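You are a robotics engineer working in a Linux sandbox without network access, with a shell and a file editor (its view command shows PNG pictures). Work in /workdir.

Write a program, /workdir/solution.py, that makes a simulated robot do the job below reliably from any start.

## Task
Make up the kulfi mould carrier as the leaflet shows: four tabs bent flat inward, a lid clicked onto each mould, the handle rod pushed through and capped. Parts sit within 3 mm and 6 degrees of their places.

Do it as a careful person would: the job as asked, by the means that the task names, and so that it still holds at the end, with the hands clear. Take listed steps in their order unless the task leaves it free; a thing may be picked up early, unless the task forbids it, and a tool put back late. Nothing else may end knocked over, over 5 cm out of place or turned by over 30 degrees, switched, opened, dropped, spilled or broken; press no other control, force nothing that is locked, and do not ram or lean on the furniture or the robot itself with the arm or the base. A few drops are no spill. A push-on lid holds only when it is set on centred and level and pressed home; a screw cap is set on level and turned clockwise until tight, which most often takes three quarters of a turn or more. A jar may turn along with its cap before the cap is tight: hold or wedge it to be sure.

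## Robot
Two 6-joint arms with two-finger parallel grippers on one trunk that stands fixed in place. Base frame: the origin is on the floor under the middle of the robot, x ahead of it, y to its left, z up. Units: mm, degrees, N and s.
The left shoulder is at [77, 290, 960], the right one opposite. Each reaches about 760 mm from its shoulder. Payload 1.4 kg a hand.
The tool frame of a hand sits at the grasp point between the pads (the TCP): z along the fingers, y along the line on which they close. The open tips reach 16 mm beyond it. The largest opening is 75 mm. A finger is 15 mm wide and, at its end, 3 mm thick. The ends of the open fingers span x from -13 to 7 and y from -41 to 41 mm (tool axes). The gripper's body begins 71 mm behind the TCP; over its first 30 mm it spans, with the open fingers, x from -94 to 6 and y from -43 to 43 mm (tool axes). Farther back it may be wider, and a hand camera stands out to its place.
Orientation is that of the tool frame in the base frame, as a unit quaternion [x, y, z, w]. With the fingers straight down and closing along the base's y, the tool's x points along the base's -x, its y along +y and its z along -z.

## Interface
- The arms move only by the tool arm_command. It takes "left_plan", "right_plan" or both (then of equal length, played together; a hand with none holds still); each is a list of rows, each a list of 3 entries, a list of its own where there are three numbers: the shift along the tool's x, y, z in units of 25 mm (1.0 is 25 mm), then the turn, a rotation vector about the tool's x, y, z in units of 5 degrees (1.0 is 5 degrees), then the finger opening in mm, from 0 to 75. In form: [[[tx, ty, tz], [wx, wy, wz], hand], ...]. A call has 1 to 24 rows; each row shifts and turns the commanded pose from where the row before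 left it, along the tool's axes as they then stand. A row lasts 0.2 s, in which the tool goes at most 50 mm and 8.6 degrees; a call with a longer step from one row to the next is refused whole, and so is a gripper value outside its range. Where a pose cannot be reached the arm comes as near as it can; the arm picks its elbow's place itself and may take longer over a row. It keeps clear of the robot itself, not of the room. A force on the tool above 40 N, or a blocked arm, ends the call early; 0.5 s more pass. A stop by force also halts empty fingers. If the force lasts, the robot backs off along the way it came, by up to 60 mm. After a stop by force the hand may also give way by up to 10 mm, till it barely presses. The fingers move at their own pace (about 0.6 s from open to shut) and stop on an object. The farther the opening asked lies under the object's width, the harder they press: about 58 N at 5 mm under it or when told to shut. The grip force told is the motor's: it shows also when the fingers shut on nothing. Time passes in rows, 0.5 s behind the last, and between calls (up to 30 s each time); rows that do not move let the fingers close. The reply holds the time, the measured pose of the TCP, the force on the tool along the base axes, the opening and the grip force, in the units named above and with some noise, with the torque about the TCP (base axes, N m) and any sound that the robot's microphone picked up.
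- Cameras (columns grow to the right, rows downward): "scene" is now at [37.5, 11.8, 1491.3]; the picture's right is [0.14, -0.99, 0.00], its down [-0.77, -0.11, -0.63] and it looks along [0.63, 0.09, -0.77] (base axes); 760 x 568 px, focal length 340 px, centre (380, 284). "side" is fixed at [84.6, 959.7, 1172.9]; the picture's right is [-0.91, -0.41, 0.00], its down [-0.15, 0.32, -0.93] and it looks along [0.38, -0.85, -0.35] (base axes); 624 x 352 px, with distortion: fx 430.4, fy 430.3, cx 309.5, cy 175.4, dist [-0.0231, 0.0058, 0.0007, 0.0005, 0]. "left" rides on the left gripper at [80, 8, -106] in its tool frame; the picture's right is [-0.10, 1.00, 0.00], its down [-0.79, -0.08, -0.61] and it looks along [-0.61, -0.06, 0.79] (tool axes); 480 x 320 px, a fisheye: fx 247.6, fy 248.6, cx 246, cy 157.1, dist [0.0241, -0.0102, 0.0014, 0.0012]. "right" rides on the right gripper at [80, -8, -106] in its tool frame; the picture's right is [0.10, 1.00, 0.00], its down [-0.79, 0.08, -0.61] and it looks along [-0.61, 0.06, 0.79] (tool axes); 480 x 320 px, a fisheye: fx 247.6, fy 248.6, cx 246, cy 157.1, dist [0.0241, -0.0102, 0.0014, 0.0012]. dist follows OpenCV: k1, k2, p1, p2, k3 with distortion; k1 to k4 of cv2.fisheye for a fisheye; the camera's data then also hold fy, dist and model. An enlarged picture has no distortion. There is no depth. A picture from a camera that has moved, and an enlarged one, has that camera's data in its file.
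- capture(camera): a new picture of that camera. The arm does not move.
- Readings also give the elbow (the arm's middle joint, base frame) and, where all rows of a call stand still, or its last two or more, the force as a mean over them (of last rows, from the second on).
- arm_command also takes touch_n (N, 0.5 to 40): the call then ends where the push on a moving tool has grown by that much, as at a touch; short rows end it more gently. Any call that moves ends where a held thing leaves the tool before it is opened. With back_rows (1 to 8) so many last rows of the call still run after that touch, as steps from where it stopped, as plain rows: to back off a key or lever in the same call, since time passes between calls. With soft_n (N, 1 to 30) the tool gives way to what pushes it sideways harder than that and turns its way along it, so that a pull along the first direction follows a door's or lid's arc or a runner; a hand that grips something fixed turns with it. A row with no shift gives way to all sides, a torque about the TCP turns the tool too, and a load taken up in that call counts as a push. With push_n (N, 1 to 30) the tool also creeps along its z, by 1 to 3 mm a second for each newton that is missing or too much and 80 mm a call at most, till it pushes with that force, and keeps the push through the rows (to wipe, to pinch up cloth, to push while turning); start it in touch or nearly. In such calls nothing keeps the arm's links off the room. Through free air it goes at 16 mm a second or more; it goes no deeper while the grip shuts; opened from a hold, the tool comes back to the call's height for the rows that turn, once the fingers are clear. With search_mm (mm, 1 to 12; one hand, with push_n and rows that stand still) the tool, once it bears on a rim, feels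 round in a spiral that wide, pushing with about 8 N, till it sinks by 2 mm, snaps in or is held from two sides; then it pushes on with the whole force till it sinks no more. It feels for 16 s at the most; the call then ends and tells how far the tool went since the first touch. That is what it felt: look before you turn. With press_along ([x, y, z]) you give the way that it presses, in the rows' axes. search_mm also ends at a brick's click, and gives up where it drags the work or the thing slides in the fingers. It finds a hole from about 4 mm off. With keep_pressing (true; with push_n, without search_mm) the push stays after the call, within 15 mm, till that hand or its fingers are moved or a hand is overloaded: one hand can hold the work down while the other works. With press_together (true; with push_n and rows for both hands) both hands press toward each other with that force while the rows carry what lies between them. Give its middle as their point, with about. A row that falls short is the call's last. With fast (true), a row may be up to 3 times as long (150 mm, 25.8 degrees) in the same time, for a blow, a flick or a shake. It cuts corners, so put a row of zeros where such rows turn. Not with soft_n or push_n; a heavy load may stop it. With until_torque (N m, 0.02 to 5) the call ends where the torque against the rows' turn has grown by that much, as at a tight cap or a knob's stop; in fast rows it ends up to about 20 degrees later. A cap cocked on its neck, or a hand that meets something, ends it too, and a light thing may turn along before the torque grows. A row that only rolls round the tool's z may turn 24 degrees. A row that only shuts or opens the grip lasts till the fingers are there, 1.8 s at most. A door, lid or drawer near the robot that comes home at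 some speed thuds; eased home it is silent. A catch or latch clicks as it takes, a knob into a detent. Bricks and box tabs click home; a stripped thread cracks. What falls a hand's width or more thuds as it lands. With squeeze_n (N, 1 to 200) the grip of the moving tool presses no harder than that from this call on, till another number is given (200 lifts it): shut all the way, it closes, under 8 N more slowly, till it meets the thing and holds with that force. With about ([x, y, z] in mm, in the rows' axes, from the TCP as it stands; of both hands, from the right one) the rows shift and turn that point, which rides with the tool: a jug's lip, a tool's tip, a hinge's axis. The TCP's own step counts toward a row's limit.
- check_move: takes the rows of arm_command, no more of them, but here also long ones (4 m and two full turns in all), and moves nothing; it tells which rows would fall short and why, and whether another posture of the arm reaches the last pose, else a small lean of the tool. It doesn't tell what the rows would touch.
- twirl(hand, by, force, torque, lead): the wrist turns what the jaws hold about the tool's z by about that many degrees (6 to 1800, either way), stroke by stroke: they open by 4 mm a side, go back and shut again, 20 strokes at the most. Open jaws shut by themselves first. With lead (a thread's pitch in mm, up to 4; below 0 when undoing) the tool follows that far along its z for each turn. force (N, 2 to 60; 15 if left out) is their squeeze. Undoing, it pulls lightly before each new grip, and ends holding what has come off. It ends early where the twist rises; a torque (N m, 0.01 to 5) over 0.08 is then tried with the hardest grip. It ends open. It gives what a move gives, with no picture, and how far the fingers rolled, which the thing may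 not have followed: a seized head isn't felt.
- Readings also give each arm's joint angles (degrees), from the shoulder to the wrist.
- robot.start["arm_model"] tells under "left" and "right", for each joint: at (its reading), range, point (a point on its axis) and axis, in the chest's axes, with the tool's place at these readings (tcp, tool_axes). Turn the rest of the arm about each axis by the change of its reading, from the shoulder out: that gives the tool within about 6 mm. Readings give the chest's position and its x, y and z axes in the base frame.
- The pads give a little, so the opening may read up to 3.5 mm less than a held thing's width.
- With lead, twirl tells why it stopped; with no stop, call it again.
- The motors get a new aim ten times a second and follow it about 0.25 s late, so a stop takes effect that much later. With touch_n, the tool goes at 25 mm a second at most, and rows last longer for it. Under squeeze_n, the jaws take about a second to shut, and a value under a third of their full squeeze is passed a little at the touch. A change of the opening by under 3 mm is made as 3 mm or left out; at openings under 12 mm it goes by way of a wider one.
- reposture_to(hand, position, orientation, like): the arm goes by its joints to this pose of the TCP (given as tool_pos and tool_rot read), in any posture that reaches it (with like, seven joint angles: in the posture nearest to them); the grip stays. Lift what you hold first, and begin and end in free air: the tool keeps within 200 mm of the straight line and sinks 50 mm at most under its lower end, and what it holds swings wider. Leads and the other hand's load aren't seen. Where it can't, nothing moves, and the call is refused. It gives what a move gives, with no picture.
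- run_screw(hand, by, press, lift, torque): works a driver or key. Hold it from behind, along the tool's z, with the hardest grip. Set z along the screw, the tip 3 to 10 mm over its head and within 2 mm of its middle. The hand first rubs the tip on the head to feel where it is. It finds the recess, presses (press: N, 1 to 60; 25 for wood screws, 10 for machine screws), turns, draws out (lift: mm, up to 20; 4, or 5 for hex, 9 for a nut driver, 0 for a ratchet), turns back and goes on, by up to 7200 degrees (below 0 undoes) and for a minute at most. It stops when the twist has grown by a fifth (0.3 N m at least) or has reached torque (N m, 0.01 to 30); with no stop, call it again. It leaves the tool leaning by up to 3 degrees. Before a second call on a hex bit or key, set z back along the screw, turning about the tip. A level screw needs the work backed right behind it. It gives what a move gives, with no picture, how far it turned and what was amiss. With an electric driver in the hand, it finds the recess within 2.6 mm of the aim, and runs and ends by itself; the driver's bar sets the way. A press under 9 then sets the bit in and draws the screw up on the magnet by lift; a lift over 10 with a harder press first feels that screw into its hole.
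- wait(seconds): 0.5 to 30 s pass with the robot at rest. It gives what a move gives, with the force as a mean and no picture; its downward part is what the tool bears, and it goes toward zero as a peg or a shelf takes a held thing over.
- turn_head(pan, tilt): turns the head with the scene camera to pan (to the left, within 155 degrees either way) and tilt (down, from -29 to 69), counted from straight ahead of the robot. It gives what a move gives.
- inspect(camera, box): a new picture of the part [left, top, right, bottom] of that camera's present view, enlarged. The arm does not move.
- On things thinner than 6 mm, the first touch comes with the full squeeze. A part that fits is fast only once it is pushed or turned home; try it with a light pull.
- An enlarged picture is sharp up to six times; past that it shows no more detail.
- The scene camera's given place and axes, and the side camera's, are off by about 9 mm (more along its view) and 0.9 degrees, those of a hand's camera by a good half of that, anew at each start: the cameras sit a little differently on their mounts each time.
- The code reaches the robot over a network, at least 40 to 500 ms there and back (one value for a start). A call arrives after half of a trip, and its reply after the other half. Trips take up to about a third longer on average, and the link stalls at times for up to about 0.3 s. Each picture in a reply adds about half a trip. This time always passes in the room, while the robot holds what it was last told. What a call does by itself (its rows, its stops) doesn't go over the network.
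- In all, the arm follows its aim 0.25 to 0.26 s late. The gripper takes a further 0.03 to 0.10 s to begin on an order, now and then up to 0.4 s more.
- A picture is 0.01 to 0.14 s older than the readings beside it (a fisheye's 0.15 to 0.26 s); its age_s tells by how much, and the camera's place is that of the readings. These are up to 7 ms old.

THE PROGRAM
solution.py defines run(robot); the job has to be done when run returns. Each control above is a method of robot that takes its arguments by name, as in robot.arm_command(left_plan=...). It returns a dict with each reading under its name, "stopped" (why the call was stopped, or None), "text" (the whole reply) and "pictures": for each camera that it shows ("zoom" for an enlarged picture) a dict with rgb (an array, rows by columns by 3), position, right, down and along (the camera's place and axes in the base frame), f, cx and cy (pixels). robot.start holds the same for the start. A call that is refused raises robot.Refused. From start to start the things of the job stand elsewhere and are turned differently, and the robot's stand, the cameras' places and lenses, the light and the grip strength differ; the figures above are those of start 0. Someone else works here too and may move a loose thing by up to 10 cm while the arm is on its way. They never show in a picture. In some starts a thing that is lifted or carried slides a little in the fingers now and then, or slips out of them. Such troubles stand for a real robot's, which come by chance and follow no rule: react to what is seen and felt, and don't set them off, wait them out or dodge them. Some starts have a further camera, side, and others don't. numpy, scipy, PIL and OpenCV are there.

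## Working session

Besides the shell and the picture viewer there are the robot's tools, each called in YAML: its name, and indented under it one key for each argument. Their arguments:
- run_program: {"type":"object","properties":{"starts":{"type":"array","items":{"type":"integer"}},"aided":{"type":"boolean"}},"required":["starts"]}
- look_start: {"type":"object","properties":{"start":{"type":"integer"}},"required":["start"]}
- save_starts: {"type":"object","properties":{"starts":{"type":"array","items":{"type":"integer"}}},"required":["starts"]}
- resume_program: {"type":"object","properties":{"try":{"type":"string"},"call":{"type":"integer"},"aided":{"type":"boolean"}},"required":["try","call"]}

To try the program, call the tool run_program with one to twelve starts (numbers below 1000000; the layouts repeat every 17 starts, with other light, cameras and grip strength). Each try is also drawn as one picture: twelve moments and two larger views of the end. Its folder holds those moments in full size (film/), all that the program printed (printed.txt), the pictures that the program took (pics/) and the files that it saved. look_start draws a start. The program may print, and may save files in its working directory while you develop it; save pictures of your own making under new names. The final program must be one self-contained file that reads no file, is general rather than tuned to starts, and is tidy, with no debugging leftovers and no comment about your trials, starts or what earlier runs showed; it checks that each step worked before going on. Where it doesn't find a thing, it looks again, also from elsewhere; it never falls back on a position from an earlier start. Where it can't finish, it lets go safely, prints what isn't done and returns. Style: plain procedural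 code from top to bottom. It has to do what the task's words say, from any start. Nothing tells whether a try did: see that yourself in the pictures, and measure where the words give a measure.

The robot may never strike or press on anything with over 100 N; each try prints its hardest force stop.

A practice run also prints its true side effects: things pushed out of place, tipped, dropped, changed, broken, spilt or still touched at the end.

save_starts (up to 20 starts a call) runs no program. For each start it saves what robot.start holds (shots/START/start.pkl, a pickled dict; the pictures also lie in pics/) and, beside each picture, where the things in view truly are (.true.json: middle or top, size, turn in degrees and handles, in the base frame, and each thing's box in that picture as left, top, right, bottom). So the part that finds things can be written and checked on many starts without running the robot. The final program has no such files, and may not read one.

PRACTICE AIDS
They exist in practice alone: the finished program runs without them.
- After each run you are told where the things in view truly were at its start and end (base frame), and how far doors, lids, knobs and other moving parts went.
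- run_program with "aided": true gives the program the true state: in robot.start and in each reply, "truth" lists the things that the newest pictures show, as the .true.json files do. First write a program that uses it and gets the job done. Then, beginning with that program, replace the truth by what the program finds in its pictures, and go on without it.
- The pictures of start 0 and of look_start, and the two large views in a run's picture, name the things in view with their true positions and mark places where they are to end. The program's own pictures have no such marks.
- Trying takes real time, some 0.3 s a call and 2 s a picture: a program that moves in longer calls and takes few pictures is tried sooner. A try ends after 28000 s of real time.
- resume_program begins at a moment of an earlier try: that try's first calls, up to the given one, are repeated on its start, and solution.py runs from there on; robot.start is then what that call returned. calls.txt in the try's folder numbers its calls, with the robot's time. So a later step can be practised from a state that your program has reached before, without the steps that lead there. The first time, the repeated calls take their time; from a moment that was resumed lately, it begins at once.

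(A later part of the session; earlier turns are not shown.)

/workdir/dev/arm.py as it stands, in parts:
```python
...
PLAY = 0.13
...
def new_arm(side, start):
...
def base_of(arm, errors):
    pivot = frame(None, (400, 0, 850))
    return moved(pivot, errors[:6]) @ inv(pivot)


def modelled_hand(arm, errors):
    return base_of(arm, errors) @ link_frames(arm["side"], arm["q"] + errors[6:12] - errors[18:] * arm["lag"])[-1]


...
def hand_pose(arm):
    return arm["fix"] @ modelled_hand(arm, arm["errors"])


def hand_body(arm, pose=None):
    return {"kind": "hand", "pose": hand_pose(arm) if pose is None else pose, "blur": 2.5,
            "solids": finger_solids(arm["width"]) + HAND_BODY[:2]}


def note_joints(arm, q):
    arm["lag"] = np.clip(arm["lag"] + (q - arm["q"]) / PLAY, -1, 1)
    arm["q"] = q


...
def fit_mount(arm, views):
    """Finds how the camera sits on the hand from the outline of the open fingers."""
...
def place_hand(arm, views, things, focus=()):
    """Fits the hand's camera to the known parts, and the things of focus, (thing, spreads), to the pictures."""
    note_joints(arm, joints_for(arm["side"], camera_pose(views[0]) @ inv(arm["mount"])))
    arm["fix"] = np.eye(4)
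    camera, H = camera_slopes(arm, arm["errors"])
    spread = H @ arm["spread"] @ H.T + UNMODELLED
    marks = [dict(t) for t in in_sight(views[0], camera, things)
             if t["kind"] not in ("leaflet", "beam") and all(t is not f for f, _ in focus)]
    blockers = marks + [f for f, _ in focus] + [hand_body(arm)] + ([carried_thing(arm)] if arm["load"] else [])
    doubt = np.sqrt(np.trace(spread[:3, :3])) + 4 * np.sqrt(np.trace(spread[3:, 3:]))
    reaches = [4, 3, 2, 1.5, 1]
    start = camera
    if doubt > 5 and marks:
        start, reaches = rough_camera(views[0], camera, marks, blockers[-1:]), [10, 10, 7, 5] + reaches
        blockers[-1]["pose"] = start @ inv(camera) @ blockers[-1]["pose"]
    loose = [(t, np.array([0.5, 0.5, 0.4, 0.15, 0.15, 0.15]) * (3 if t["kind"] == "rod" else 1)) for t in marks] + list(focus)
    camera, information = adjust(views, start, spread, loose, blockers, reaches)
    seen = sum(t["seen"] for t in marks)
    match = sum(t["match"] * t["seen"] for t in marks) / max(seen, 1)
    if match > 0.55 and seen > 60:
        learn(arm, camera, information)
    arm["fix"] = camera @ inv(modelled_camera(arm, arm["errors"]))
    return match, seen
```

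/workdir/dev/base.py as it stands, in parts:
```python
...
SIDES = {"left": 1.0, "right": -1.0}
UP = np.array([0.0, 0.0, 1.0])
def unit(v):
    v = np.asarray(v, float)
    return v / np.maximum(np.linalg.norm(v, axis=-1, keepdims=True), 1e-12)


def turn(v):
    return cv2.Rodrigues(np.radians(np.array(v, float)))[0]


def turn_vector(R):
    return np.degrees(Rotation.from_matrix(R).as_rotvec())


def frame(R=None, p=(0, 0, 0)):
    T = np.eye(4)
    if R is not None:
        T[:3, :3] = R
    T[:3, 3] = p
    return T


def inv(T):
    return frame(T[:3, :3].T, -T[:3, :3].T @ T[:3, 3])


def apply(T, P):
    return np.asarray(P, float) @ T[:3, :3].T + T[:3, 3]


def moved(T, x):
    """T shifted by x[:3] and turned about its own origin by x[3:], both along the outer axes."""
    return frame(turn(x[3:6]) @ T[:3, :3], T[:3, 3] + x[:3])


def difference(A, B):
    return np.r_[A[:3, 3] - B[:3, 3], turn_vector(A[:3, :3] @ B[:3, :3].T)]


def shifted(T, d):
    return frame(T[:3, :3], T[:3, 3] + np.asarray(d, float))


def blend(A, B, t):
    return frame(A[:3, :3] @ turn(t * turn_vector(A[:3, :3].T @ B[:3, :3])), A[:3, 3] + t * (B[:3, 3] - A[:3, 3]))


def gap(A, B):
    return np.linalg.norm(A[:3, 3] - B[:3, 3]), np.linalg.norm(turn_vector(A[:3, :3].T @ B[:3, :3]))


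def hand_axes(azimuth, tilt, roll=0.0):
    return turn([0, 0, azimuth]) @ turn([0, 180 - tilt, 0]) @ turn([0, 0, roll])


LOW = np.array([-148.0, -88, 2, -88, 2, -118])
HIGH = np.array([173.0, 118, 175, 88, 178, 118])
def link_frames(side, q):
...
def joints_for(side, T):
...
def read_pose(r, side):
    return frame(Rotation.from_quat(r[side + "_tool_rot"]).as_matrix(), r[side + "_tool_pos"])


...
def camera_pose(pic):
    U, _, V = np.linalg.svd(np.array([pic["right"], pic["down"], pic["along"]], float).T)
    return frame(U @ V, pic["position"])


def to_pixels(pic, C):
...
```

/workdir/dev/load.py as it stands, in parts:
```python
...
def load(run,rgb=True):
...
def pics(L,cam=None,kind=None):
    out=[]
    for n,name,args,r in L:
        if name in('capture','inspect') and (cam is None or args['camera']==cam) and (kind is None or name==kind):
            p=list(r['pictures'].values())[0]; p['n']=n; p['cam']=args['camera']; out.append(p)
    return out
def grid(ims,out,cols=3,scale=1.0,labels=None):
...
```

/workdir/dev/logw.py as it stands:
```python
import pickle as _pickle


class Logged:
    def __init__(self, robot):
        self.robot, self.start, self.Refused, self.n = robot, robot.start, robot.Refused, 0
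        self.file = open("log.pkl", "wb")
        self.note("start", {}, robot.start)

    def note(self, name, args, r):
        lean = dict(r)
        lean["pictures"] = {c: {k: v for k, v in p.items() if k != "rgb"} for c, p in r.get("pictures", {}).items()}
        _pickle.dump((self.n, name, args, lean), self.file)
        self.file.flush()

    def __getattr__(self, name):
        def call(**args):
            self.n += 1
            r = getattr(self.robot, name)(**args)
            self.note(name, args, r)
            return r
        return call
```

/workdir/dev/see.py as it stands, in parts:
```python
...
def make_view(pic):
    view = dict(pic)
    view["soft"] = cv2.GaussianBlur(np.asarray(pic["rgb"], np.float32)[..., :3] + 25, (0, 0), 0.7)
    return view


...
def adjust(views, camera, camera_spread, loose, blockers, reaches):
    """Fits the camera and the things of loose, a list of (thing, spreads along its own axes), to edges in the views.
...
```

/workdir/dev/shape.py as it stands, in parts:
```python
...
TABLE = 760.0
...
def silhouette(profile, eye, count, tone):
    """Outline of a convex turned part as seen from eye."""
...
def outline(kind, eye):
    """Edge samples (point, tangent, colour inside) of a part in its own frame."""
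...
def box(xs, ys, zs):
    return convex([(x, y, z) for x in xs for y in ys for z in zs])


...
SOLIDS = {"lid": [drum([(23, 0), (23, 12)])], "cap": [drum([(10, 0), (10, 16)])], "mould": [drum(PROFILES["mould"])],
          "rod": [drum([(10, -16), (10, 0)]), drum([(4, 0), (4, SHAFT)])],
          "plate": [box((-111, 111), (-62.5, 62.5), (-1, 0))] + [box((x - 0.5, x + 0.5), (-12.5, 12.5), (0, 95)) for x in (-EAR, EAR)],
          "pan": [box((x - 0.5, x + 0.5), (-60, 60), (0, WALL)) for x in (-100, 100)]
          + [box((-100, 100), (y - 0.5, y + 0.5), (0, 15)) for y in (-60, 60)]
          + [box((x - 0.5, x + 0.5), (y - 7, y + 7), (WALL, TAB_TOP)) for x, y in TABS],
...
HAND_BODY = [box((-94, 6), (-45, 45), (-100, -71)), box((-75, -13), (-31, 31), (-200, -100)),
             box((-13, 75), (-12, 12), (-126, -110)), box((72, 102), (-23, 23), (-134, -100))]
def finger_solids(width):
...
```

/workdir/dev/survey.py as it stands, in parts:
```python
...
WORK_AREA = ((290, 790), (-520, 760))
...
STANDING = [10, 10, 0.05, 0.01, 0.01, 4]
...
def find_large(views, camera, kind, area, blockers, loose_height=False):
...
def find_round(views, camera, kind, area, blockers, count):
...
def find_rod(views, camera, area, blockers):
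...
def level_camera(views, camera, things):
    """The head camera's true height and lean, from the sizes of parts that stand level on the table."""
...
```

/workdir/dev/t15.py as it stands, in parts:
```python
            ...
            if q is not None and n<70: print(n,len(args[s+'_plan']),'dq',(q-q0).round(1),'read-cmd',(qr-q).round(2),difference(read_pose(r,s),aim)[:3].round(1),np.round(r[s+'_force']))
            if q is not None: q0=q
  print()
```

```bash
cd /workdir/dev && python - <<'E'
s=open('arm.py').read()
s=s.replace('''def note_joints(arm, q):''','''def carried_thing(arm):
    arm["load"]["pose"] = hand_pose(arm) @ arm["hold"]
    return arm["load"]


def note_joints(arm, q):''').replace('''    arm["lag"] = np.clip(arm["lag"] + (q - arm["q"]) / PLAY, -1, 1)
    arm["q"] = q''','''    if q is not None:
        arm["lag"], arm["q"] = np.clip(arm["lag"] + (q - arm["q"]) / PLAY, -1, 1), q''')
s=s.replace('''blockers = marks + [f for f, _ in focus] + [hand_body(arm)] + ([carried_thing(arm)] if arm["load"] else [])''','''load = [carried_thing(arm)] if arm["load"] and all(arm["load"] is not f for f, _ in focus) else []
    blockers = marks + [f for f, _ in focus] + load + [hand_body(arm)]''')
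open('arm.py','w').write(s)
E
cat > plan.py <<'E'


# ---------------------------------------------------------------- keeping clear of things

def skin(pieces, spacing):
    """Points over the faces of convex pieces, each with the room it stands for."""
    points = []
    for piece in pieces:
        hull = ConvexHull(piece["corners"])
        dense = [hull.points[hull.vertices]]
        for a, b, c in hull.points[hull.simplices]:
            n = int(2 * max(np.linalg.norm(b - a), np.linalg.norm(c - a), np.linalg.norm(c - b)) / spacing) + 1
            dense.append([a + (b - a) * i / n + (c - a) * j / n for i in range(n + 1) for j in range(n + 1 - i)])
        dense = np.vstack(dense)
        points.append(dense[np.unique(np.round(dense / spacing), axis=0, return_index=True)[1]])
    points = np.vstack(points)
    return np.c_[points, np.full(len(points), max(0.0, 0.4 * spacing - 1.6))]


FINGER_SKIN = np.vstack([skin(finger_solids(0)[2:3], 4), skin(finger_solids(0)[3:], 10)])
BODY_SKIN = skin(HAND_BODY, 16)
SKINS = {kind: skin(SOLIDS[kind], 14 if kind in ("plate", "pan") else 7) for kind in ("lid", "cap", "mould", "rod", "plate", "pan")}


def hand_skin(width):
    finger = FINGER_SKIN + [0, width / 2, 0, 0]
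    return np.vstack([finger, finger * [1, -1, 1, 1], BODY_SKIN])


def placed(T, points):
    return np.c_[apply(T, points[:, :3]), points[:, 3]]


def link_balls(side, q):
    F = link_frames(side, q)
    joints = np.array([F[2][:3, 3], apply(F[2], (-60, 0, 60)), F[3][:3, 3], F[4][:3, 3]])
    return np.array([[*(a + t * (b - a)), 45] for a, b in zip(joints, joints[1:]) for t in (0.25, 0.5, 0.75, 1)])


def obstacles(w, arm, without=()):
    """All solids that an arm has to keep clear of, as (faces, centre, radius)."""
    other = w["arms"]["left" if arm["side"] == "right" else "right"]
    things = [t for t in w["things"] if all(t is not x for x in without)]
    things.append({"pose": hand_pose(other), "solids": finger_solids(other["width"]) + HAND_BODY})
    things.append({"pose": np.eye(4), "solids": [box(*np.add.outer(b[:3], (-b[3], b[3]))) for b in link_balls(other["side"], other["q"])[1::2]]})
    if other["load"]:
        things.append(carried_thing(other))
    field = []
    for t in things:
        back = inv(t["pose"])
        field += [(p["faces"] @ back, apply(t["pose"], p["centre"]), p["radius"]) for p in t.get("solids") or SOLIDS[t["kind"]]]
    return field


def room_for(field, points, most=30.0):
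    """The least distance from points (x, y, z, radius) to the solids, up to most."""
    low, high = (points[:, :3] - points[:, 3:]).min(0), (points[:, :3] + points[:, 3:]).max(0)
    for faces, centre, radius in field:
        if np.linalg.norm(centre - np.clip(centre, low, high)) - radius < most:
            near = points[np.linalg.norm(points[:, :3] - centre, axis=1) - points[:, 3] - radius < most]
            if len(near):
                most = min(most, ((near[:, :3] @ faces[:, :3].T + faces[:, 3]).max(1) - near[:, 3]).min())
    return most


def joints_to(arm, T, margin=1.0):
    """The motors' angles that put the hand at T, or None where it is out of reach."""
    q = joints_for(arm["side"], inv(arm["fix"] @ base_of(arm, arm["errors"])) @ T)
    if q is None:
        return None
    q = q - arm["errors"][6:12]
    return q if (q > LOW + margin).all() and (q < HIGH - margin).all() and q[2] > 23 + margin else None


def hand_room(arm, field, T, points, most=30.0):
    q = joints_to(arm, T)
    if q is None:
        return -99.0
    P = np.vstack([placed(T, points), link_balls(arm["side"], q)])
    return min(room_for(field, P, most), (P[:, 2] - P[:, 3])[np.r_[points[:, 2] < -25, np.ones(12, bool)]].min() - TABLE)


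def moving_skin(arm, width=None):
    points = hand_skin(arm["width"] if width is None else width)
    return np.vstack([points, placed(arm["hold"], SKINS[arm["load"]["kind"]])]) if arm["load"] else points


# ---------------------------------------------------------------- moving

class Trouble(Exception):
    pass


def note_reading(w, reply):
    for side, arm in w["arms"].items():
        arm["read"], arm["width"] = read_pose(reply, side), reply[side + "_width"]
        arm["force"] = np.array(reply[side + "_force"], float)
        note_joints(arm, joints_for(side, arm["read"]))
    w["heard"] += " ".join(str(v) for k, v in reply.items() if "sound" in k or "heard" in k).lower()


def play(w, arm, poses, **options):
    """Takes the commanded pose through poses, a row each. Returns the last reply."""
    for k in range(0, len(poses), 24):
        part = poses[k:k + 24]
        steps = [inv(a) @ b for a, b in zip([arm["aim"]] + part, part)]
        rows = [[list(D[:3, 3] / 25), list(turn_vector(D[:3, :3]) / 5), float(arm["grip"])] for D in steps]
        reply = w["robot"].arm_command(**{arm["side"] + "_plan": rows}, **options)
        if len(part) > 2 and not reply["stopped"]:
            note_joints(arm, joints_for(arm["side"], moved(part[-3], difference(arm["read"], arm["aim"]))))
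        note_reading(w, reply)
        arm["aim"] = part[-1]
        if reply["stopped"] or "push_n" in options or "soft_n" in options or gap(arm["aim"], arm["read"])[0] > 15:
            arm["aim"] = arm["read"]
        if reply["stopped"]:
            break
    return reply


def reading_for(arm, T):
    q = joints_to(arm, T, -1.5)
    if q is None:
        raise Trouble("a pose is out of the %s arm's reach" % arm["side"])
    slack = arm["errors"][18:]
    lag = np.clip(arm["lag"] + (q - (arm["q"] - slack * arm["lag"])) / 0.04, -1, 1)
    return link_frames(arm["side"], q + slack * lag)[-1]


def eased(count):
    t = np.arange(1, count + 1) / count
    return 0.4 * t + 0.6 * t * t * (3 - 2 * t)


def glide(w, arm, T, step=10.0, **options):
    """Moves the hand in a straight line to T."""
    end = moved(arm["aim"], difference(reading_for(arm, T), arm["read"]))
    far, wide = gap(arm["aim"], end)
    count = int(max(far / step, wide / (0.25 * step))) + 1
    return play(w, arm, [blend(arm["aim"], end, t) for t in eased(count)], **options)


def settle(w, arm, T, within=0.5, height=1.5, tries=4):
    """Takes up what the soft joints leave between the hand and T."""
    for _ in range(tries):
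        miss = difference(T, hand_pose(arm))
        if np.hypot(*miss[:2]) < within and abs(miss[2]) < height and np.linalg.norm(miss[3:]) < max(0.4, within / 2):
            break
        glide(w, arm, T)


def grip(w, arm, width, **options):
    arm["grip"] = width
    return play(w, arm, [arm["aim"]] * 2, **options)


def raised(arm, T, lift):
    """Joint angles for T lifted by lift, drawn in toward the shoulder as far as its reach asks."""
    inward = unit(np.r_[np.array([60, 300 * SIDES[arm["side"]]]) - T[:2, 3], 0])
    for pull in range(0, 200, 15):
        q = joints_to(arm, shifted(T, lift * UP + pull * inward), 3.0)
        if q is not None:
            return q
    return None


def joint_path(arm, corners):
    path = []
    for a, b in zip(corners, corners[1:]):
        poses = [link_frames(arm["side"], a + t * (b - a))[-1] for t in np.linspace(0, 1, 9)]
        far, wide = np.max([gap(p, q) for p, q in zip(poses, poses[1:])], axis=0) * 8
        path += [a + t * (b - a) for t in eased(int(max(far / 26, wide / 5.5, 1.0)) + 1)]
    return path


def travel(w, arm, T, width=None, without=()):
    """Takes the hand through free air to T, over whatever stands in the way."""
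    start = hand_pose(arm)
    arm["fix"] = np.eye(4)
    goal, field = joints_to(arm, T, -1.0), obstacles(w, arm, without)
    if goal is None:
        raise Trouble("a pose is out of the %s arm's reach" % arm["side"])
    points = moving_skin(arm, max(arm["width"], width or 0))
    base = base_of(arm, arm["errors"])

    def room(q):
        P = np.vstack([placed(base @ link_frames(arm["side"], q + arm["errors"][6:12])[-1], points), link_balls(arm["side"], q)])
        return min(room_for(field, P, 20.0), P[:, 2].min() - TABLE)

    first = joints_for(arm["side"], arm["aim"])
    first = arm["q"] if first is None else first
    ends = [(link_frames(arm["side"], q)[-1], room(q)) for q in (first, goal)]
    best = (-np.inf, None)
    for top in (None, 900, 935, 970, 1010, 1060):
        vias = [] if top is None else [raised(arm, P, top - P[2, 3]) for P in (start, T) if top > P[2, 3] + 10]
        if any(v is None for v in vias) or (top and not vias):
            continue
        path = joint_path(arm, [first] + vias + [goal])
        spare = np.inf
        for q in joint_path(arm, [first] + path)[1::1] if len(path) < 6 else path:
            P = link_frames(arm["side"], q)[-1]
            spare = min(spare, room(q) - min([18.0] + [r - 2 + 0.2 * gap(P, E)[0] for E, r in ends]))
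            if spare < best[0]:
                break
        if spare > best[0]:
            best = (spare, path)
        if spare >= 0:
            break
    if best[0] < -10:
        raise Trouble("no free way for the %s arm" % arm["side"])
    if width is not None:
        arm["grip"] = width
    reply = play(w, arm, [link_frames(arm["side"], q)[-1] for q in best[1]])
    if reply["stopped"]:
        raise Trouble("the %s arm was stopped on its way: %s" % (arm["side"], reply["stopped"]))


def park(w, arm):
    s = SIDES[arm["side"]]
    T = frame(hand_axes(60 * s, 12), (200, 540 * s, 1010))
    if gap(T, hand_pose(arm))[0] > 40:
        travel(w, arm, T)
E
cat > steps.py <<'E'


# ---------------------------------------------------------------- looking

def all_of(w, kind):
    return [t for t in w["things"] if t["kind"] == kind]


def one(w, kind):
    return next(iter(all_of(w, kind)), None)


def drop(w, thing):
    w["things"] = [t for t in w["things"] if t is not thing]


def pixel_box(view, camera, points, shape, least):
    uv = to_pixels(view, apply(inv(camera), points))
    middle, half = (uv.min(0) + uv.max(0)) / 2, np.maximum((uv.max(0) - uv.min(0)) / 2, least)
    size = np.array(shape[1::-1]) - 1
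    middle = np.clip(middle, np.minimum(half, size / 2), np.maximum(size - half, size / 2))
    return [int(v) for v in np.r_[np.maximum(middle - half, 0), np.minimum(middle + half, size)]]


def head_zoom(w, points):
    box_ = pixel_box(w["wide"], w["head"], points, w["wide"]["rgb"].shape, 45)
    return make_view(w["robot"].inspect(camera="scene", box=box_)["pictures"]["zoom"])


def head_tiles(w):
    return [head_zoom(w, [(x, y, z) for x, z in ((310, TABLE), (740, TABLE + 90)) for y in span])
            for span in ((-470, -20), (-110, 340), (280, 730))]


def hand_zoom(w, arm, box_):
    return make_view(w["robot"].inspect(camera=arm["side"], box=box_)["pictures"]["zoom"])


def hand_view(w, arm):
    return make_view(w["robot"].capture(camera=arm["side"])["pictures"][arm["side"]])


def look(w, arm, focus=()):
    view = hand_view(w, arm)
    place_hand(arm, [view], w["things"], focus)
    return view


def first_survey(w):
    for arm in w["arms"].values():
        park(w, arm)
    w["robot"].turn_head(pan=10, tilt=55)
    w["wide"] = make_view(w["robot"].capture(camera="scene")["pictures"]["scene"])
    w["head"] = camera_pose(w["wide"])
    views = head_tiles(w)
    areas = {"pan": ((360, 690), (-150, 450)), "block": ((430, 720), (-380, 150)), "plate": ((380, 690), (180, 740))}
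    things = [t for t in (find_large(views, w["head"], kind, area, [], True) for kind, area in areas.items()) if t]
    w["head"] = level_camera(views, w["head"], things)
    for kind, area in (("leaflet", ((500, 780), (0, 520))), ("beam", ((360, 660), (-680, -200)))):
        things += [t for t in [find_large([w["wide"]], w["head"], kind, area, things)] if t]
    for kind, count in (("mould", 6), ("lid", 6), ("rod", 1), ("cap", 1)):
        found = [find_rod(views, w["head"], WORK_AREA, things)] if kind == "rod" else find_round(views, w["head"], kind, WORK_AREA, things, count)
        things += [t for t in found if t]
    w["things"] = things


def calibrate(w, arm):
    """Shows the hand's camera the parts from a few postures, to learn the arm's errors."""
    s = SIDES[arm["side"]]
    stops = {"left": [(0, 5, 0, (420, 330, 965)), (-25, 10, 50, (430, 150, 955)), (-20, 30, -50, (450, 220, 965))],
             "right": [(0, 5, 0, (400, -200, 965)), (30, 10, -45, (410, -50, 955)), (35, 30, 45, (440, 0, 965))]}[arm["side"]]
    views, fingers = [], []
    for azimuth, tilt, roll, place in stops:
        travel(w, arm, frame(hand_axes(azimuth, tilt, roll), place), 75)
        views.append((hand_view(w, arm), arm["q"], arm["lag"]))
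        fingers += [views[-1][0]] + ([hand_zoom(w, arm, [150, 90, 340, 250])] if len(views) == 1 else [])
    while not fit_mount(arm, fingers) and len(fingers) < 6:
        fingers.append(hand_zoom(w, arm, [150, 90, 340, 250]))
    for view, q, lag in views:
        arm["q"], arm["lag"] = q, lag
        place_hand(arm, [view], w["things"])


def new_world(robot):
    return {"robot": robot, "things": [], "heard": "", "arms": {side: new_arm(side, robot.start) for side in SIDES}}
E
cat > devrun.py <<'E'


import glob as _glob, time as _time, traceback as _tb
np.set_printoptions(precision=2, suppress=True, linewidth=170)
_W = {}


def log(*a):
    with open("notes.txt", "a") as f:
        print("[%d]" % _W["w"]["robot"].n, *a, file=f)


def checkpoint(w, name):
    r = w["robot"].wait(seconds=0.5)
    note_reading(w, r)
    key = "%.2f_%.1f_%.1f" % (r["time"], r["left_tool_pos"][0], r["right_tool_pos"][0])
    _pickle.dump({k: v for k, v in w.items() if k != "robot"}, open("ck_%s_%s.pkl" % (name, key), "wb"))
    log("CHECKPOINT", name, key)


def restore(robot):
    r = robot.start
    if r["time"] < 1:
        w = new_world(robot)
    else:
        key = "%.2f_%.1f_%.1f" % (r["time"], r["left_tool_pos"][0], r["right_tool_pos"][0])
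        files = sorted(_glob.glob("/workdir/runs/*/ck_*_%s.pkl" % key)) or sorted(_glob.glob("/workdir/runs/*/ck_*_%.1f*.pkl" % r["time"]))
        w = _pickle.load(open(files[-1], "rb"))
        w["robot"] = robot
    _W["w"] = w
    return w


_place_hand = place_hand


def place_hand(arm, views, things, focus=()):
    before = [f["pose"] for f, _ in focus]
    errors = arm["errors"].copy()
    out = _place_hand(arm, views, things, focus)
    d = difference(hand_pose(arm), modelled_hand(arm, errors))
    log("look", arm["side"][0], "%.2f/%d" % out, d, *["| %s %.2f/%d %s" % (f["kind"], f["match"], f["seen"], difference(f["pose"], b)) for (f, _), b in zip(focus, before)])
    with open("looks.pkl", "ab") as f:
        _pickle.dump((_W["w"]["robot"].n, dict(arm), [dict(t) for t in things], [dict(t) for t, _ in focus]), f)
    return out


def snap(w, points, arm=None):
    return head_zoom(w, points)
E
cat > exp.py <<'E'


def run(robot):
    w = restore(Logged(robot))
    L, R = w["arms"]["left"], w["arms"]["right"]
    first_survey(w)
    for arm in (R, L):
        calibrate(w, arm)
        if arm is R:
            park(w, arm)
    checkpoint(w, "cal")
    pan = one(w, "pan")
    for t in w["things"]:
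        log(t["kind"], t["pose"][:3, 3], turn_vector(t["pose"][:3, :3]))
    P = pan["pose"] if pan["pose"][1, 0] > 0 else pan["pose"] @ frame(turn([0, 0, 180]))
    pan["pose"] = P
    G = frame(hand_axes(-90, 15), (100, 0, 42))
    travel(w, L, shifted(P @ G, (0, 0, 70)), 24)
    look(w, L, [(pan, STANDING)])
    T = pan["pose"] @ G
    glide(w, L, shifted(T, (0, 0, 35))); settle(w, L, shifted(T, (0, 0, 35)))
    glide(w, L, T); settle(w, L, T)
    log("at", difference(hand_pose(L), T), L["force"])
    grip(w, L, 0)
    log("gripped", L["width"], difference(hand_pose(L), T), L["force"])
    checkpoint(w, "pangrip")
    drop(w, pan); L["load"], L["hold"] = pan, inv(hand_pose(L)) @ pan["pose"]
    glide(w, L, shifted(T, (0, 0, 50)), 5)
    log("lifted", L["width"], difference(hand_pose(L), T), L["force"])
    look(w, L, [(carried_thing(L), [2, 2, 5, 3, 8, 2])])
    snap(w, apply(pan["pose"], SKINS["pan"][:, :3]))
    T2 = frame(turn([0, 0, 90]), (410, 200, TABLE)) @ G
    glide(w, L, shifted(T2, (0, 0, 50)), 8)
    r = glide(w, L, T2, 4)
    log(r["text"])
    grip(w, L, 24)
    glide(w, L, shifted(T2, (0, 0, 70)))
E
cat > build.sh <<'E'
#!/bin/bash
cd /workdir/dev
cat base.py shape.py see.py survey.py arm.py plan.py steps.py $(ls job.py 2>/dev/null) logw.py devrun.py ${1:-exp.py} > ../solution.py
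python -c "import ast;ast.parse(open('/workdir/solution.py').read())"
E
chmod +x build.sh; ./build.sh; cd ..; time python -c "exec(open('solution.py').read()); print(len(hand_skin(20)),{k:len(v) for k,v in SKINS.items()})"; python - <<'E'
import json
for t in json.load(open('/workdir/shots/0/pics/000_scene.true.json')) if False else []: pass
import glob;f=glob.glob('/workdir/shots/0/**/*scene*.true.json',recursive=True)[0]
d=json.load(open(f));d=d if isinstance(d,list) else d.get('things',d)
print([(t['name'][-5:],t['centre'][:2]) for t in d])
E
```

```text
908 {'lid': 114, 'cap': 26, 'mould': 266, 'rod': 201, 'plate': 201, 'pan': 174}
[('r pan', [515.0, 152.0]), ('plate', [533.0, 449.0]), ('mould', [665.0, -43.0]), ('mould', [682.0, -267.0]), ('mould', [685.0, -152.0]), ('mould', [479.0, -215.0]), ('mould', [565.0, -282.0]), ('mould', [438.0, -303.0]), ('e rod', [407.0, 461.0]), ('d lid', [392.0, 136.0]), ('d lid', [381.0, 23.0]), ('d lid', [417.0, -220.0]), ('d lid', [467.0, -2.0]), ('d lid', [482.0, -116.0]), ('d lid', [408.0, -129.0]), ('d cap', [611.0, 218.0])]
real	0m1.936s
user	0m1.427s
sys	0m0.200s
```

```bash
cd /workdir/dev && sed -i 's/(410, 200, TABLE)/(488, 212, TABLE)/' exp.py && ./build.sh
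```

```text
(no output)
```

run_program:
  starts: [0]

```text
start 0: the program ran to its end; ended at 100 s after 42 calls; force stops 0; side effects: none; picture: runs/006_start0/film.png
truly, at the start (base frame, mm): carrier pan middle [515.0, 152.0, 786.0], turned -85.0 degrees; hole plate middle [533.0, 449.0, 824.0], turned -80.0 degrees; kulfi mould middle [665.0, -43.0, 803.0], turned -152.0 degrees; kulfi mould middle [682.0, -267.0, 803.0], turned 155.0 degrees; kulfi mould middle [685.0, -152.0, 803.0], turned 31.0 degrees; kulfi mould middle [479.0, -215.0, 803.0], turned 88.0 degrees; kulfi mould middle [565.0, -282.0, 803.0], turned 5.0 degrees; kulfi mould middle [438.0, -303.0, 803.0], turned 137.0 degrees; handle rod middle [407.0, 461.0, 780.0], turned -173.0 degrees; mould lid middle [392.0, 136.0, 766.0], turned -150.0 degrees; mould lid middle [381.0, 23.0, 766.0], turned 64.0 degrees; mould lid middle [417.0, -220.0, 766.0], turned -94.0 degrees; mould lid middle [467.0, -2.0, 766.0], turned -176.0 degrees; mould lid middle [482.0, -116.0, 766.0], turned -93.0 degrees; mould lid middle [408.0, -129.0, 766.0], turned -166.0 degrees; rod cap middle [611.0, 218.0, 768.0], turned 0.0 degrees
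truly, at the end (base frame, mm): carrier pan middle [483.0, 217.0, 786.0], turned -90.0 degrees; hole plate middle [533.0, 449.0, 824.0], turned -80.0 degrees; kulfi mould middle [665.0, -43.0, 803.0], turned -152.0 degrees; kulfi mould middle [682.0, -267.0, 803.0], turned 155.0 degrees; kulfi mould middle [685.0, -152.0, 803.0], turned 31.0 degrees; kulfi mould middle [479.0, -215.0, 803.0], turned 88.0 degrees; kulfi mould middle [565.0, -282.0, 803.0], turned 5.0 degrees; kulfi mould middle [438.0, -303.0, 803.0], turned 137.0 degrees; handle rod middle [407.0, 461.0, 780.0], turned -173.0 degrees; mould lid middle [392.0, 136.0, 766.0], turned -150.0 degrees; mould lid middle [381.0, 23.0, 766.0], turned 64.0 degrees; mould lid middle [417.0, -220.0, 766.0], turned -94.0 degrees; mould lid middle [467.0, -2.0, 766.0], turned -176.0 degrees; mould lid middle [482.0, -116.0, 766.0], turned -93.0 degrees; mould lid middle [408.0, -129.0, 766.0], turned -166.0 degrees; rod cap middle [611.0, 218.0, 768.0], turned 0.0 degrees
```

```bash
cd /workdir/runs/006_start0 && grep -v "^\[..\] \(lid\|mould\)" notes.txt; ls pics/*.png | tail -5; cat > /workdir/dev/last.py <<'E'
import sys; sys.path.insert(0,'/workdir/dev')
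from load import *
# usage: last.py run cols scale i j k...  (indices into the list of pictures; or from:to by call number)
L=load(sys.argv[1]);P=pics(L);S=[]
for a in sys.argv[4:]:
    if ':' in a: lo,hi=a.split(':');S+=[p for p in P if int(lo)<=p['n']<=int(hi or 9999)]
    else: S.append(P[int(a)])
grid([p['rgb'] for p in S],'/workdir/dev/a.png',int(sys.argv[2]),float(sys.argv[3]),[p['n'] for p in S])
E
python /workdir/dev/last.py 006_start0 3 0.9 -3 -2 -1
```

```text
[14] look r 0.90/754 [ 4.15  0.45  0.7   0.25 -0.18  0.38]
[14] look r 0.84/535 [ 2.57 -4.23 -2.52 -0.61  0.06  0.05]
[14] look r 0.90/891 [-0.27 -0.26 -2.44 -0.51  0.    0.35]
[23] look l 0.88/739 [ 7.91 -2.22 -0.29 -0.38 -1.49  3.12]
[23] look l 0.90/528 [-0.29  2.99 -0.44  0.13  0.1   0.03]
[23] look l 0.95/611 [-1.3  -0.09 -1.57  0.16  0.26 -0.07]
[24] CHECKPOINT cal 74.20_450.8_197.4
[24] pan [522.84 149.04 760.01] [-0.    0.   94.27]
[24] block [ 591.45 -127.68  759.99] [-0.   -0.   89.78]
[24] plate [541.3  446.32 777.32] [ -0.4   -0.1  100.05]
[24] leaflet [661.18 248.3  760.  ] [ 0.   -0.    0.14]
[24] beam [ 514.99 -447.22  760.  ] [ 0.    0.   -0.62]
[24] rod [403.05 567.23 779.99] [ 64.61  71.95 -64.79]
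[24] cap [618.26 214.89 760.  ] [-0. -0.  0.]
[26] look l 0.95/392 [ 0.06 -0.83 -0.82 -0.13  0.03 -0.02] | pan 0.85/149 [-0.34  0.58  0.    0.   -0.    0.41]
[33] at [ 0.21  0.08 -0.02  0.06 -0.31 -0.14] [ 6.7 -1.   0.1]
[34] gripped 1.8 [-0.49  0.21 -0.89  0.16  0.01 -0.05] [-1.7  0.1  0.4]
[35] CHECKPOINT pangrip 87.30_506.3_197.3
[36] lifted 1.8 [-6.75  2.36 39.05  0.82  1.74 -0.05] [-0.8  1.6 -2.5]
[37] look l 0.88/306 [ 0.15 -0.42 -1.    0.06  0.07 -0.06] | pan 0.96/119 [ 0.96  0.39 -2.6   0.39 -0.58 -0.44]
[40] time: 96.8
left_tool_pos: [482.7, 316.8, 808.9]
left_tool_rot: [0.029, 0.991, 0.002, 0.129]
left_force: [-0.8, -0.8, -0.5]
left_ft_torque: [0.2, 0.06, -0.02]
left_width: 1.8
left_finger_force: 58.3
left_joint angles: [-2.0, 37.4, 0.0, 94.1, 33.7, 89.4, -5.2]
left_elbow: [240.0, 306.1, 1169.9]
right_tool_pos: [197.3, -543.0, 1010.3]
right_tool_rot: [0.501, 0.859, -0.051, 0.09]
right_force: [1.0, 0.3, 0.0]
right_ft_torque: [-0.02, 0.0, -0.03]
right_width: 74.9
right_finger_force: 0.1
right_joint angles: [-60.6, 0.5, 0.0, 96.4, 71.2, 89.8, -0.1]
right_elbow: [70.9, -318.8, 1223.9]
left joints allow a turn about the tool's z of: [110.0, -120.0]
chest position: [0.0, 0.2, 960.1]
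chest axes: [[1.0, 0.0, 0.0], [0.0, 1.0, 0.0], [0.0, 0.0, 1.0]]
head pan, tilt: [10.0, 54.9]
pics/026_left.png
pics/029_left.png
pics/033_left.png
pics/046_left.png
pics/047_zoom.png
```

View /workdir/dev/a.png

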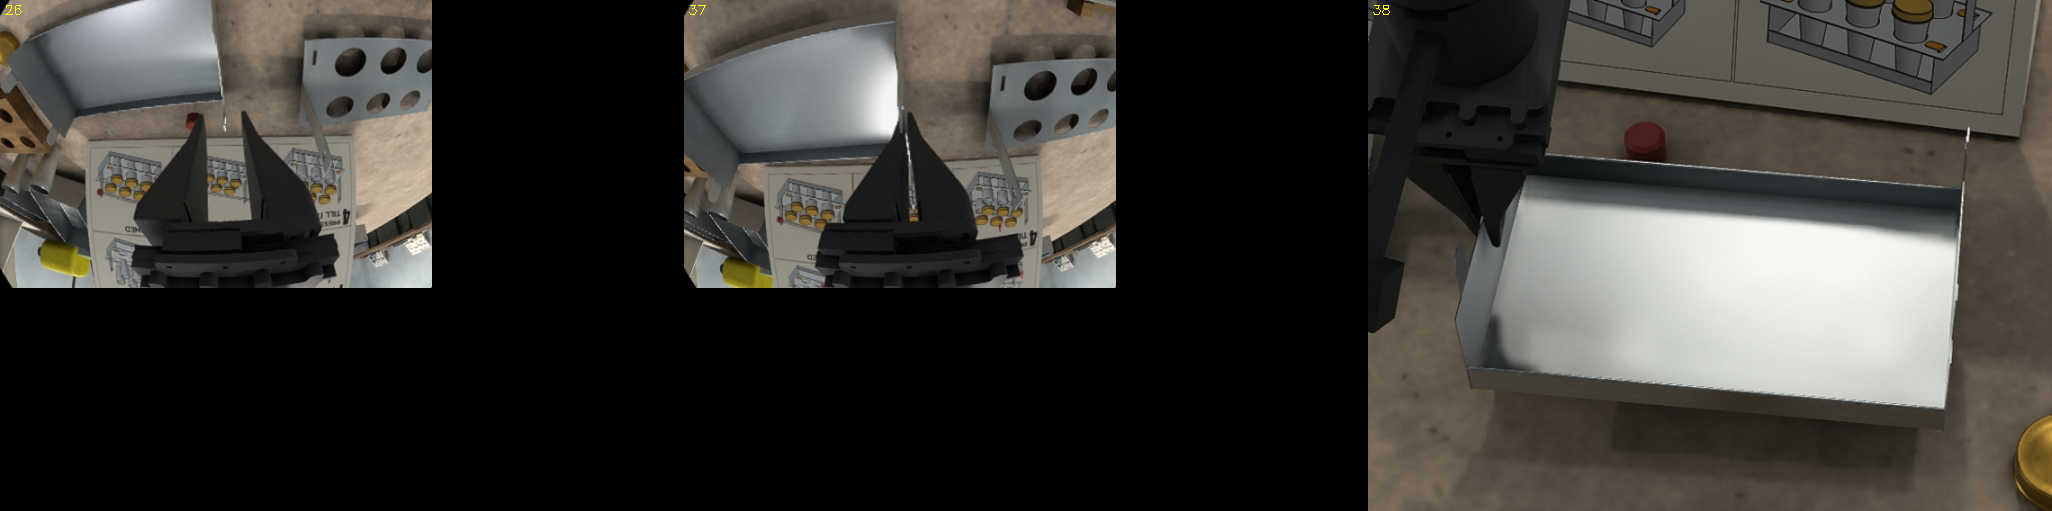

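```bash
cd /workdir/dev
python - <<'E'
s=open('arm.py').read()
s+='''

HOLD_SPREADS = {"lid": [2, 0.3, 1.5, 0.6, 2.5, 1], "mould": [2, 0.3, 2, 0.4, 3, 1], "cap": [2, 0.3, 1.5, 0.6, 4, 1],
                "plate": [1, 2, 3, 2, 2, 1], "pan": [1, 2, 3, 2, 2, 1], "rod": [2, 0.3, 3, 0.4, 3, 1]}


def fit_load(arm, views, scale=1.0):
    """Measures how the carried thing sits in the fingers. Returns how well its outline matches."""
    kind, mount = arm["load"]["kind"], moved(arm["mount"], arm["errors"][12:18])
    thing = {"kind": kind, "pose": arm["hold"]}
    if kind == "mould":
        body = silhouette(PROFILES[kind], apply(inv(arm["hold"]), mount[:3, 3]), 32, PLAIN)
        thing["outline"] = np.vstack([outline(kind, UP), body[body[:, 2] < 74]])
    hand = dict(hand_body(arm, np.eye(4)), blur=1.2)
    adjust(views, mount, STILL, [(thing, scale * np.array(HOLD_SPREADS[kind]))], [thing, hand], [6 * scale, 4 * scale, 3, 2, 1.5, 1, 1])
    if thing["match"] > 0.45:
        arm["hold"] = thing["pose"]
    return thing["match"]
'''
open('arm.py','w').write(s)
s=open('steps.py').read()
s=s.replace('''    view = hand_view(w, arm)
    place_hand(arm, [view], w["things"], focus)
    return view''','''    view = hand_view(w, arm)
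    if arm["load"]:
        arm["load"]["match"] = fit_load(arm, [view])
    place_hand(arm, [view], w["things"], focus)
    return view''')
s+='''

# ---------------------------------------------------------------- taking and setting down

# For each kind: its width in the fingers, the opening to come with, the opening to let go with, the height to hover at.
HANDLING = {"lid": (45, 60, 52, 45), "mould": (40, 56, 48, 45), "cap": (20, 36, 30, 45), "rod": (8, 26, 22, 50),
            "plate": (1.5, 22, 16, 55), "pan": (1.5, 22, 16, 55)}


def tip_grasp(azimuth, tilt, point, depth):
    """A hand whose finger ends reach depth below point, which lies between their faces."""
    R, a = hand_axes(azimuth, tilt), np.radians(tilt)
    along = min(16 - (depth - 6 * np.sin(a)) / np.cos(a), 12.0)
    return frame(R, np.array(point) - along * R[:, 2])


def grasps(kind):
    """Hand poses in a part's frame, each with a cost, and the turns about its z axis that leave the part the same."""
    if kind == "lid":
        return [(tip_grasp(0, t, (0, 0, 8), 6.5), t / 12) for t in (10, 20, 30, 38, 45, 50)], range(0, 360, 12)
    if kind == "cap":
        return [(tip_grasp(0, t, (0, 0, 11), 7), t / 12) for t in (0, 10, 20, 30, 40, 48)], range(0, 360, 12)
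    if kind == "mould":
        return [(frame(hand_axes(0, t), (0, 0, 80)) @ frame(None, (0, 0, -4 - t / 15)), t / 12) for t in (10, 20, 30, 40, 48, 55, 61)], range(0, 360, 12)
    point = (EAR, 0, 72) if kind == "plate" else (100, 0, 42)
    return [(frame(hand_axes(a, t), point), abs(t - 15) / 12) for a in (-90, 90) for t in (0, 15, 25, 35, 45)], (0, 180)


def spun(T, angle):
    return T @ frame(turn([0, 0, angle]))


def merit(arm, field, T, width, heights):
    """How well a hand pose and the way down to it suit the arm: room in mm, less what a strained posture costs."""
    q = [joints_to(arm, shifted(T, h * UP), 2.0) for h in heights]
    if any(x is None for x in q):
        return -99.0
    strain = max(0, 45 - q[-1][2]) / 8 + abs(q[0][4] - 90) / 25 + abs(q[0][5]) / 40
    room, points = 9.0, hand_skin(width)
    for h in heights:
        room = hand_room(arm, field, shifted(T, h * UP), points, room)
        if room < 0:
            break
    return min(room, 9.0, 4 * room - 9) - strain


def best_spin(arm, field, poses, G, spins, width, heights):
    return max(((merit(arm, field, spun(P, a) @ G, width, heights), spun(P, a)) for P in poses for a in spins), key=lambda m: m[0])


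def plan_carry(w, arm, thing, goals, under=()):
    """The best way to take a thing and set it at one of goals: (merit, its pose to take it by, grasp, goal)."""
    _, come, leave, hover = HANDLING[thing["kind"]]
    options, spins = grasps(thing["kind"])
    arm["fix"] = np.eye(4)
    here, there = obstacles(w, arm, [thing]), obstacles(w, arm, [thing, *under])
    best = (-np.inf,)
    for G, cost in options:
        if 9 - cost > best[0]:
            take, pose = best_spin(arm, here, [thing["pose"]], G, spins, come, (0, 15, hover))
            if take - cost > best[0]:
                put, goal = best_spin(arm, there, goals, G, spins, leave + 2, (0, 20, 70 if thing["kind"] == "mould" else hover)) if goals else (take, None)
                best = max(best, (min(take, put) + 0.1 * (take + put - 18) - cost, pose, G, goal), key=lambda b: b[0])
    return best


def lower_to(w, arm, T, stops=(12,)):
    """Comes straight down on T, righting the hand at each of the heights of stops."""
    for h in stops:
        glide(w, arm, shifted(T, h * UP))
        settle(w, arm, shifted(T, h * UP), 0.7, 4.0, 3)
    return glide(w, arm, T, 6.0)


def take(w, arm, thing, pose, G):
    """Looks at a thing from above it, grips it and lifts it a little."""
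    size, come, _, hover = HANDLING[thing["kind"]]
    thing["pose"] = pose
    travel(w, arm, shifted(pose @ G, hover * UP), come)
    look(w, arm, [(thing, SPREADS.get(thing["kind"], STANDING))])
    T = thing["pose"] @ G
    lower_to(w, arm, T, (22,))
    settle(w, arm, T, 1.0, 1.0, 3)
    grip(w, arm, 0)
    if abs(arm["width"] - size + 1) > 3.5:
        raise Trouble("the fingers missed the %s" % thing["kind"])
    hold = inv(hand_pose(arm)) @ thing["pose"]
    hold[1, 3] = inv(G)[1, 3]
    drop(w, thing)
    arm["load"], arm["hold"] = thing, hold
    glide(w, arm, shifted(hand_pose(arm), (hover - 5) * UP))


def hand_for(arm, pose):
    return pose @ inv(arm["hold"])


def let_go(w, arm, pose):
    thing = arm["load"]
    thing["pose"], arm["load"] = pose, None
    w["things"].append(thing)
    grip(w, arm, HANDLING[thing["kind"]][2])
'''
open('steps.py','w').write(s)
s=open('devrun.py').read()
s+='''

_fit_load = fit_load


def fit_load(arm, views, scale=1.0):
    before = arm["hold"]
    out = _fit_load(arm, views, scale)
    log("load", arm["load"]["kind"], "%.2f" % out, difference(inv(before) @ arm["hold"], np.eye(4)))
    return out
'''
open('devrun.py','w').write(s)
E
cat > exp.py <<'E'


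def run(robot):
    w = restore(Logged(robot))
    L, R = w["arms"]["left"], w["arms"]["right"]
    pan, plate = one(w, "pan"), one(w, "plate")
    seat = lambda: pan["pose"] @ frame(None, (0, 0, WALL + 1))
    t0 = _time.time()
    m, pose, G, goal = plan_carry(w, L, plate, [seat()], [pan])
    log("plan", m, (pose @ G)[:3, 3], (pose @ G)[:3, 2], _time.time() - t0)
    if gap(goal, seat())[1] > 90:
        pan["pose"] = spun(pan["pose"], 180)
    take(w, L, plate, pose, G)
    log("width", L["width"])
    checkpoint(w, "plate")
    T = hand_for(L, seat())
    travel(w, L, shifted(T, 50 * UP))
    for h in (38, 28):
        look(w, L, [(pan, [1, 1, 0.05, 0.01, 0.01, 0.4])])
        T = hand_for(L, seat())
        glide(w, L, shifted(T, h * UP)); settle(w, L, shifted(T, h * UP), 0.4, 1.5)
        log("at", h, difference(hand_pose(L), T))
    look(w, L, [(pan, [1, 1, 0.05, 0.01, 0.01, 0.4])])
    T = hand_for(L, seat())
    settle(w, L, shifted(T, 27 * UP), 0.4, 1.5)
    log("at", h, difference(hand_pose(L), T))
    snap(w, apply(pan["pose"], SKINS["pan"][:, :3]))
    for h in (20, 13, 6, 0, -4):
        glide(w, L, shifted(T, h * UP), 4)
        log("at", h, difference(hand_pose(L), T), L["force"], difference(L["aim"], L["read"])[:3], w["heard"])
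    look(w, L)
    snap(w, apply(pan["pose"], SKINS["pan"][:, :3]))
    let_go(w, L, seat())
    glide(w, L, shifted(T, 55 * UP))
    look(w, L, [(plate, [2, 2, 5, 2, 2, 1])])
    checkpoint(w, "seated")
E
./build.sh
```

```text
(no output)
```

resume_program:
  try: "006_start0"
  call: 24

```text
start 0: the program ran to its end; ended at 121 s after 40 calls; force stops 1, the hardest at 40 N; side effects: none; picture: runs/007_start0/film.png
truly, at the start (base frame, mm): carrier pan middle [515.0, 152.0, 786.0], turned -85.0 degrees; hole plate middle [533.0, 449.0, 824.0], turned -80.0 degrees; kulfi mould middle [665.0, -43.0, 803.0], turned -152.0 degrees; kulfi mould middle [682.0, -267.0, 803.0], turned 155.0 degrees; kulfi mould middle [685.0, -152.0, 803.0], turned 31.0 degrees; kulfi mould middle [479.0, -215.0, 803.0], turned 88.0 degrees; kulfi mould middle [565.0, -282.0, 803.0], turned 5.0 degrees; kulfi mould middle [438.0, -303.0, 803.0], turned 137.0 degrees; handle rod middle [407.0, 461.0, 780.0], turned -173.0 degrees; mould lid middle [392.0, 136.0, 766.0], turned -150.0 degrees; mould lid middle [381.0, 23.0, 766.0], turned 64.0 degrees; mould lid middle [417.0, -220.0, 766.0], turned -94.0 degrees; mould lid middle [467.0, -2.0, 766.0], turned -176.0 degrees; mould lid middle [482.0, -116.0, 766.0], turned -93.0 degrees; mould lid middle [408.0, -129.0, 766.0], turned -166.0 degrees; rod cap middle [611.0, 218.0, 768.0], turned 0.0 degrees
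truly, at the end (base frame, mm): carrier pan middle [516.0, 152.0, 786.0], turned -86.0 degrees; hole plate middle [531.0, 149.0, 880.0], turned -86.0 degrees; kulfi mould middle [665.0, -43.0, 803.0], turned -152.0 degrees; kulfi mould middle [682.0, -267.0, 803.0], turned 155.0 degrees; kulfi mould middle [685.0, -152.0, 803.0], turned 31.0 degrees; kulfi mould middle [479.0, -215.0, 803.0], turned 88.0 degrees; kulfi mould middle [565.0, -282.0, 803.0], turned 5.0 degrees; kulfi mould middle [438.0, -303.0, 803.0], turned 137.0 degrees; handle rod middle [407.0, 461.0, 780.0], turned -173.0 degrees; mould lid middle [392.0, 136.0, 766.0], turned -150.0 degrees; mould lid middle [381.0, 23.0, 766.0], turned 64.0 degrees; mould lid middle [417.0, -220.0, 766.0], turned -94.0 degrees; mould lid middle [467.0, -2.0, 766.0], turned -176.0 degrees; mould lid middle [482.0, -116.0, 766.0], turned -93.0 degrees; mould lid middle [408.0, -129.0, 766.0], turned -166.0 degrees; rod cap middle [611.0, 218.0, 768.0], turned 0.0 degrees
```

```bash
cd /workdir/runs/007_start0 && cat notes.txt; python /workdir/dev/last.py 007_start0 4 0.75 0:
```

```text
[0] plan 7.162760417735595 [521.57 555.52 848.91] [ 0.42  0.07 -0.9 ] 0.03974199295043945
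[2] look l 1.00/33 [ 0.66 -1.42  0.88 -0.18 -0.03 -0.1 ] | plate 0.96/231 [ 0.22  1.24  1.54  0.55  0.15 -0.02]
[12] width 1.4
[13] CHECKPOINT plate 91.30_511.9_197.3
[15] load plate 0.95 [-0.06  0.39  0.65 -0.06 -0.07 -0.14]
[15] look l 0.92/113 [-0.34 -0.75  0.39 -0.2   0.01 -0.08] | pan 0.87/15 [-0.34  0.11 -0.    0.   -0.   -0.07]
[17] at 38 [-0.    0.03 38.13  0.29 -0.2   0.12]
[18] load plate 0.94 [-0.02  0.27  0.    0.06  0.    0.06]
[18] look l 0.95/105 [-0.44  0.26 -0.5   0.04  0.1  -0.01] | pan 0.69/13 [-0.1  -0.17  0.   -0.    0.    0.02]
[23] at 28 [ 0.42 -0.2  28.6  -0.09 -0.23 -0.11]
[24] load plate 0.96 [-0.04  0.01 -0.05  0.03  0.01 -0.03]
[24] look l 0.95/108 [-0.43  0.12 -0.41  0.05  0.1  -0.01] | pan 0.87/15 [-0.06  0.35 -0.    0.   -0.   -0.04]
[28] at 28 [ 1.84  1.23 28.14 -0.13 -0.23  0.12]
[30] at 20 [-0.72 -1.22 22.53 -0.05  0.05 -0.21] [ 0.6  0.7 -0.1] [ 2.74 -2.36  3.98] 
[31] at 13 [ 1.47 -1.1  21.89 -0.11 -0.76 -0.15] [ 4.2 -1.   5.4] [ 1.29 -1.31 -4.92] 
[32] at 6 [ 2.38 -0.77 20.35 -0.2  -1.49 -0.11] [ 0.4  0.4 12. ] [0. 0. 0.] 
[33] at 0 [ 4.92 -0.86 19.36 -0.3  -2.41 -0.2 ] [-9.7  1.3 11.9] [0. 0. 0.] 
[34] at -4 [14.28 -0.75 17.84 -0.43 -4.31 -0.04] [-4.3  1.2 19.6] [0. 0. 0.] 
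[35] load plate 0.97 [-0.33  6.08  1.36  4.6   0.29 -0.24]
[35] look l 0.87/82 [ 0.52 -0.66  1.38 -0.2  -0.25 -0.02]
[39] look l 0.64/225 [-0.54 -0.   -0.14  0.01  0.06  0.  ] | plate 0.20/228 [-0.03 -2.42  0.13 -0.52 -0.62 -0.53]
[40] CHECKPOINT seated 120.80_504.4_197.2
```

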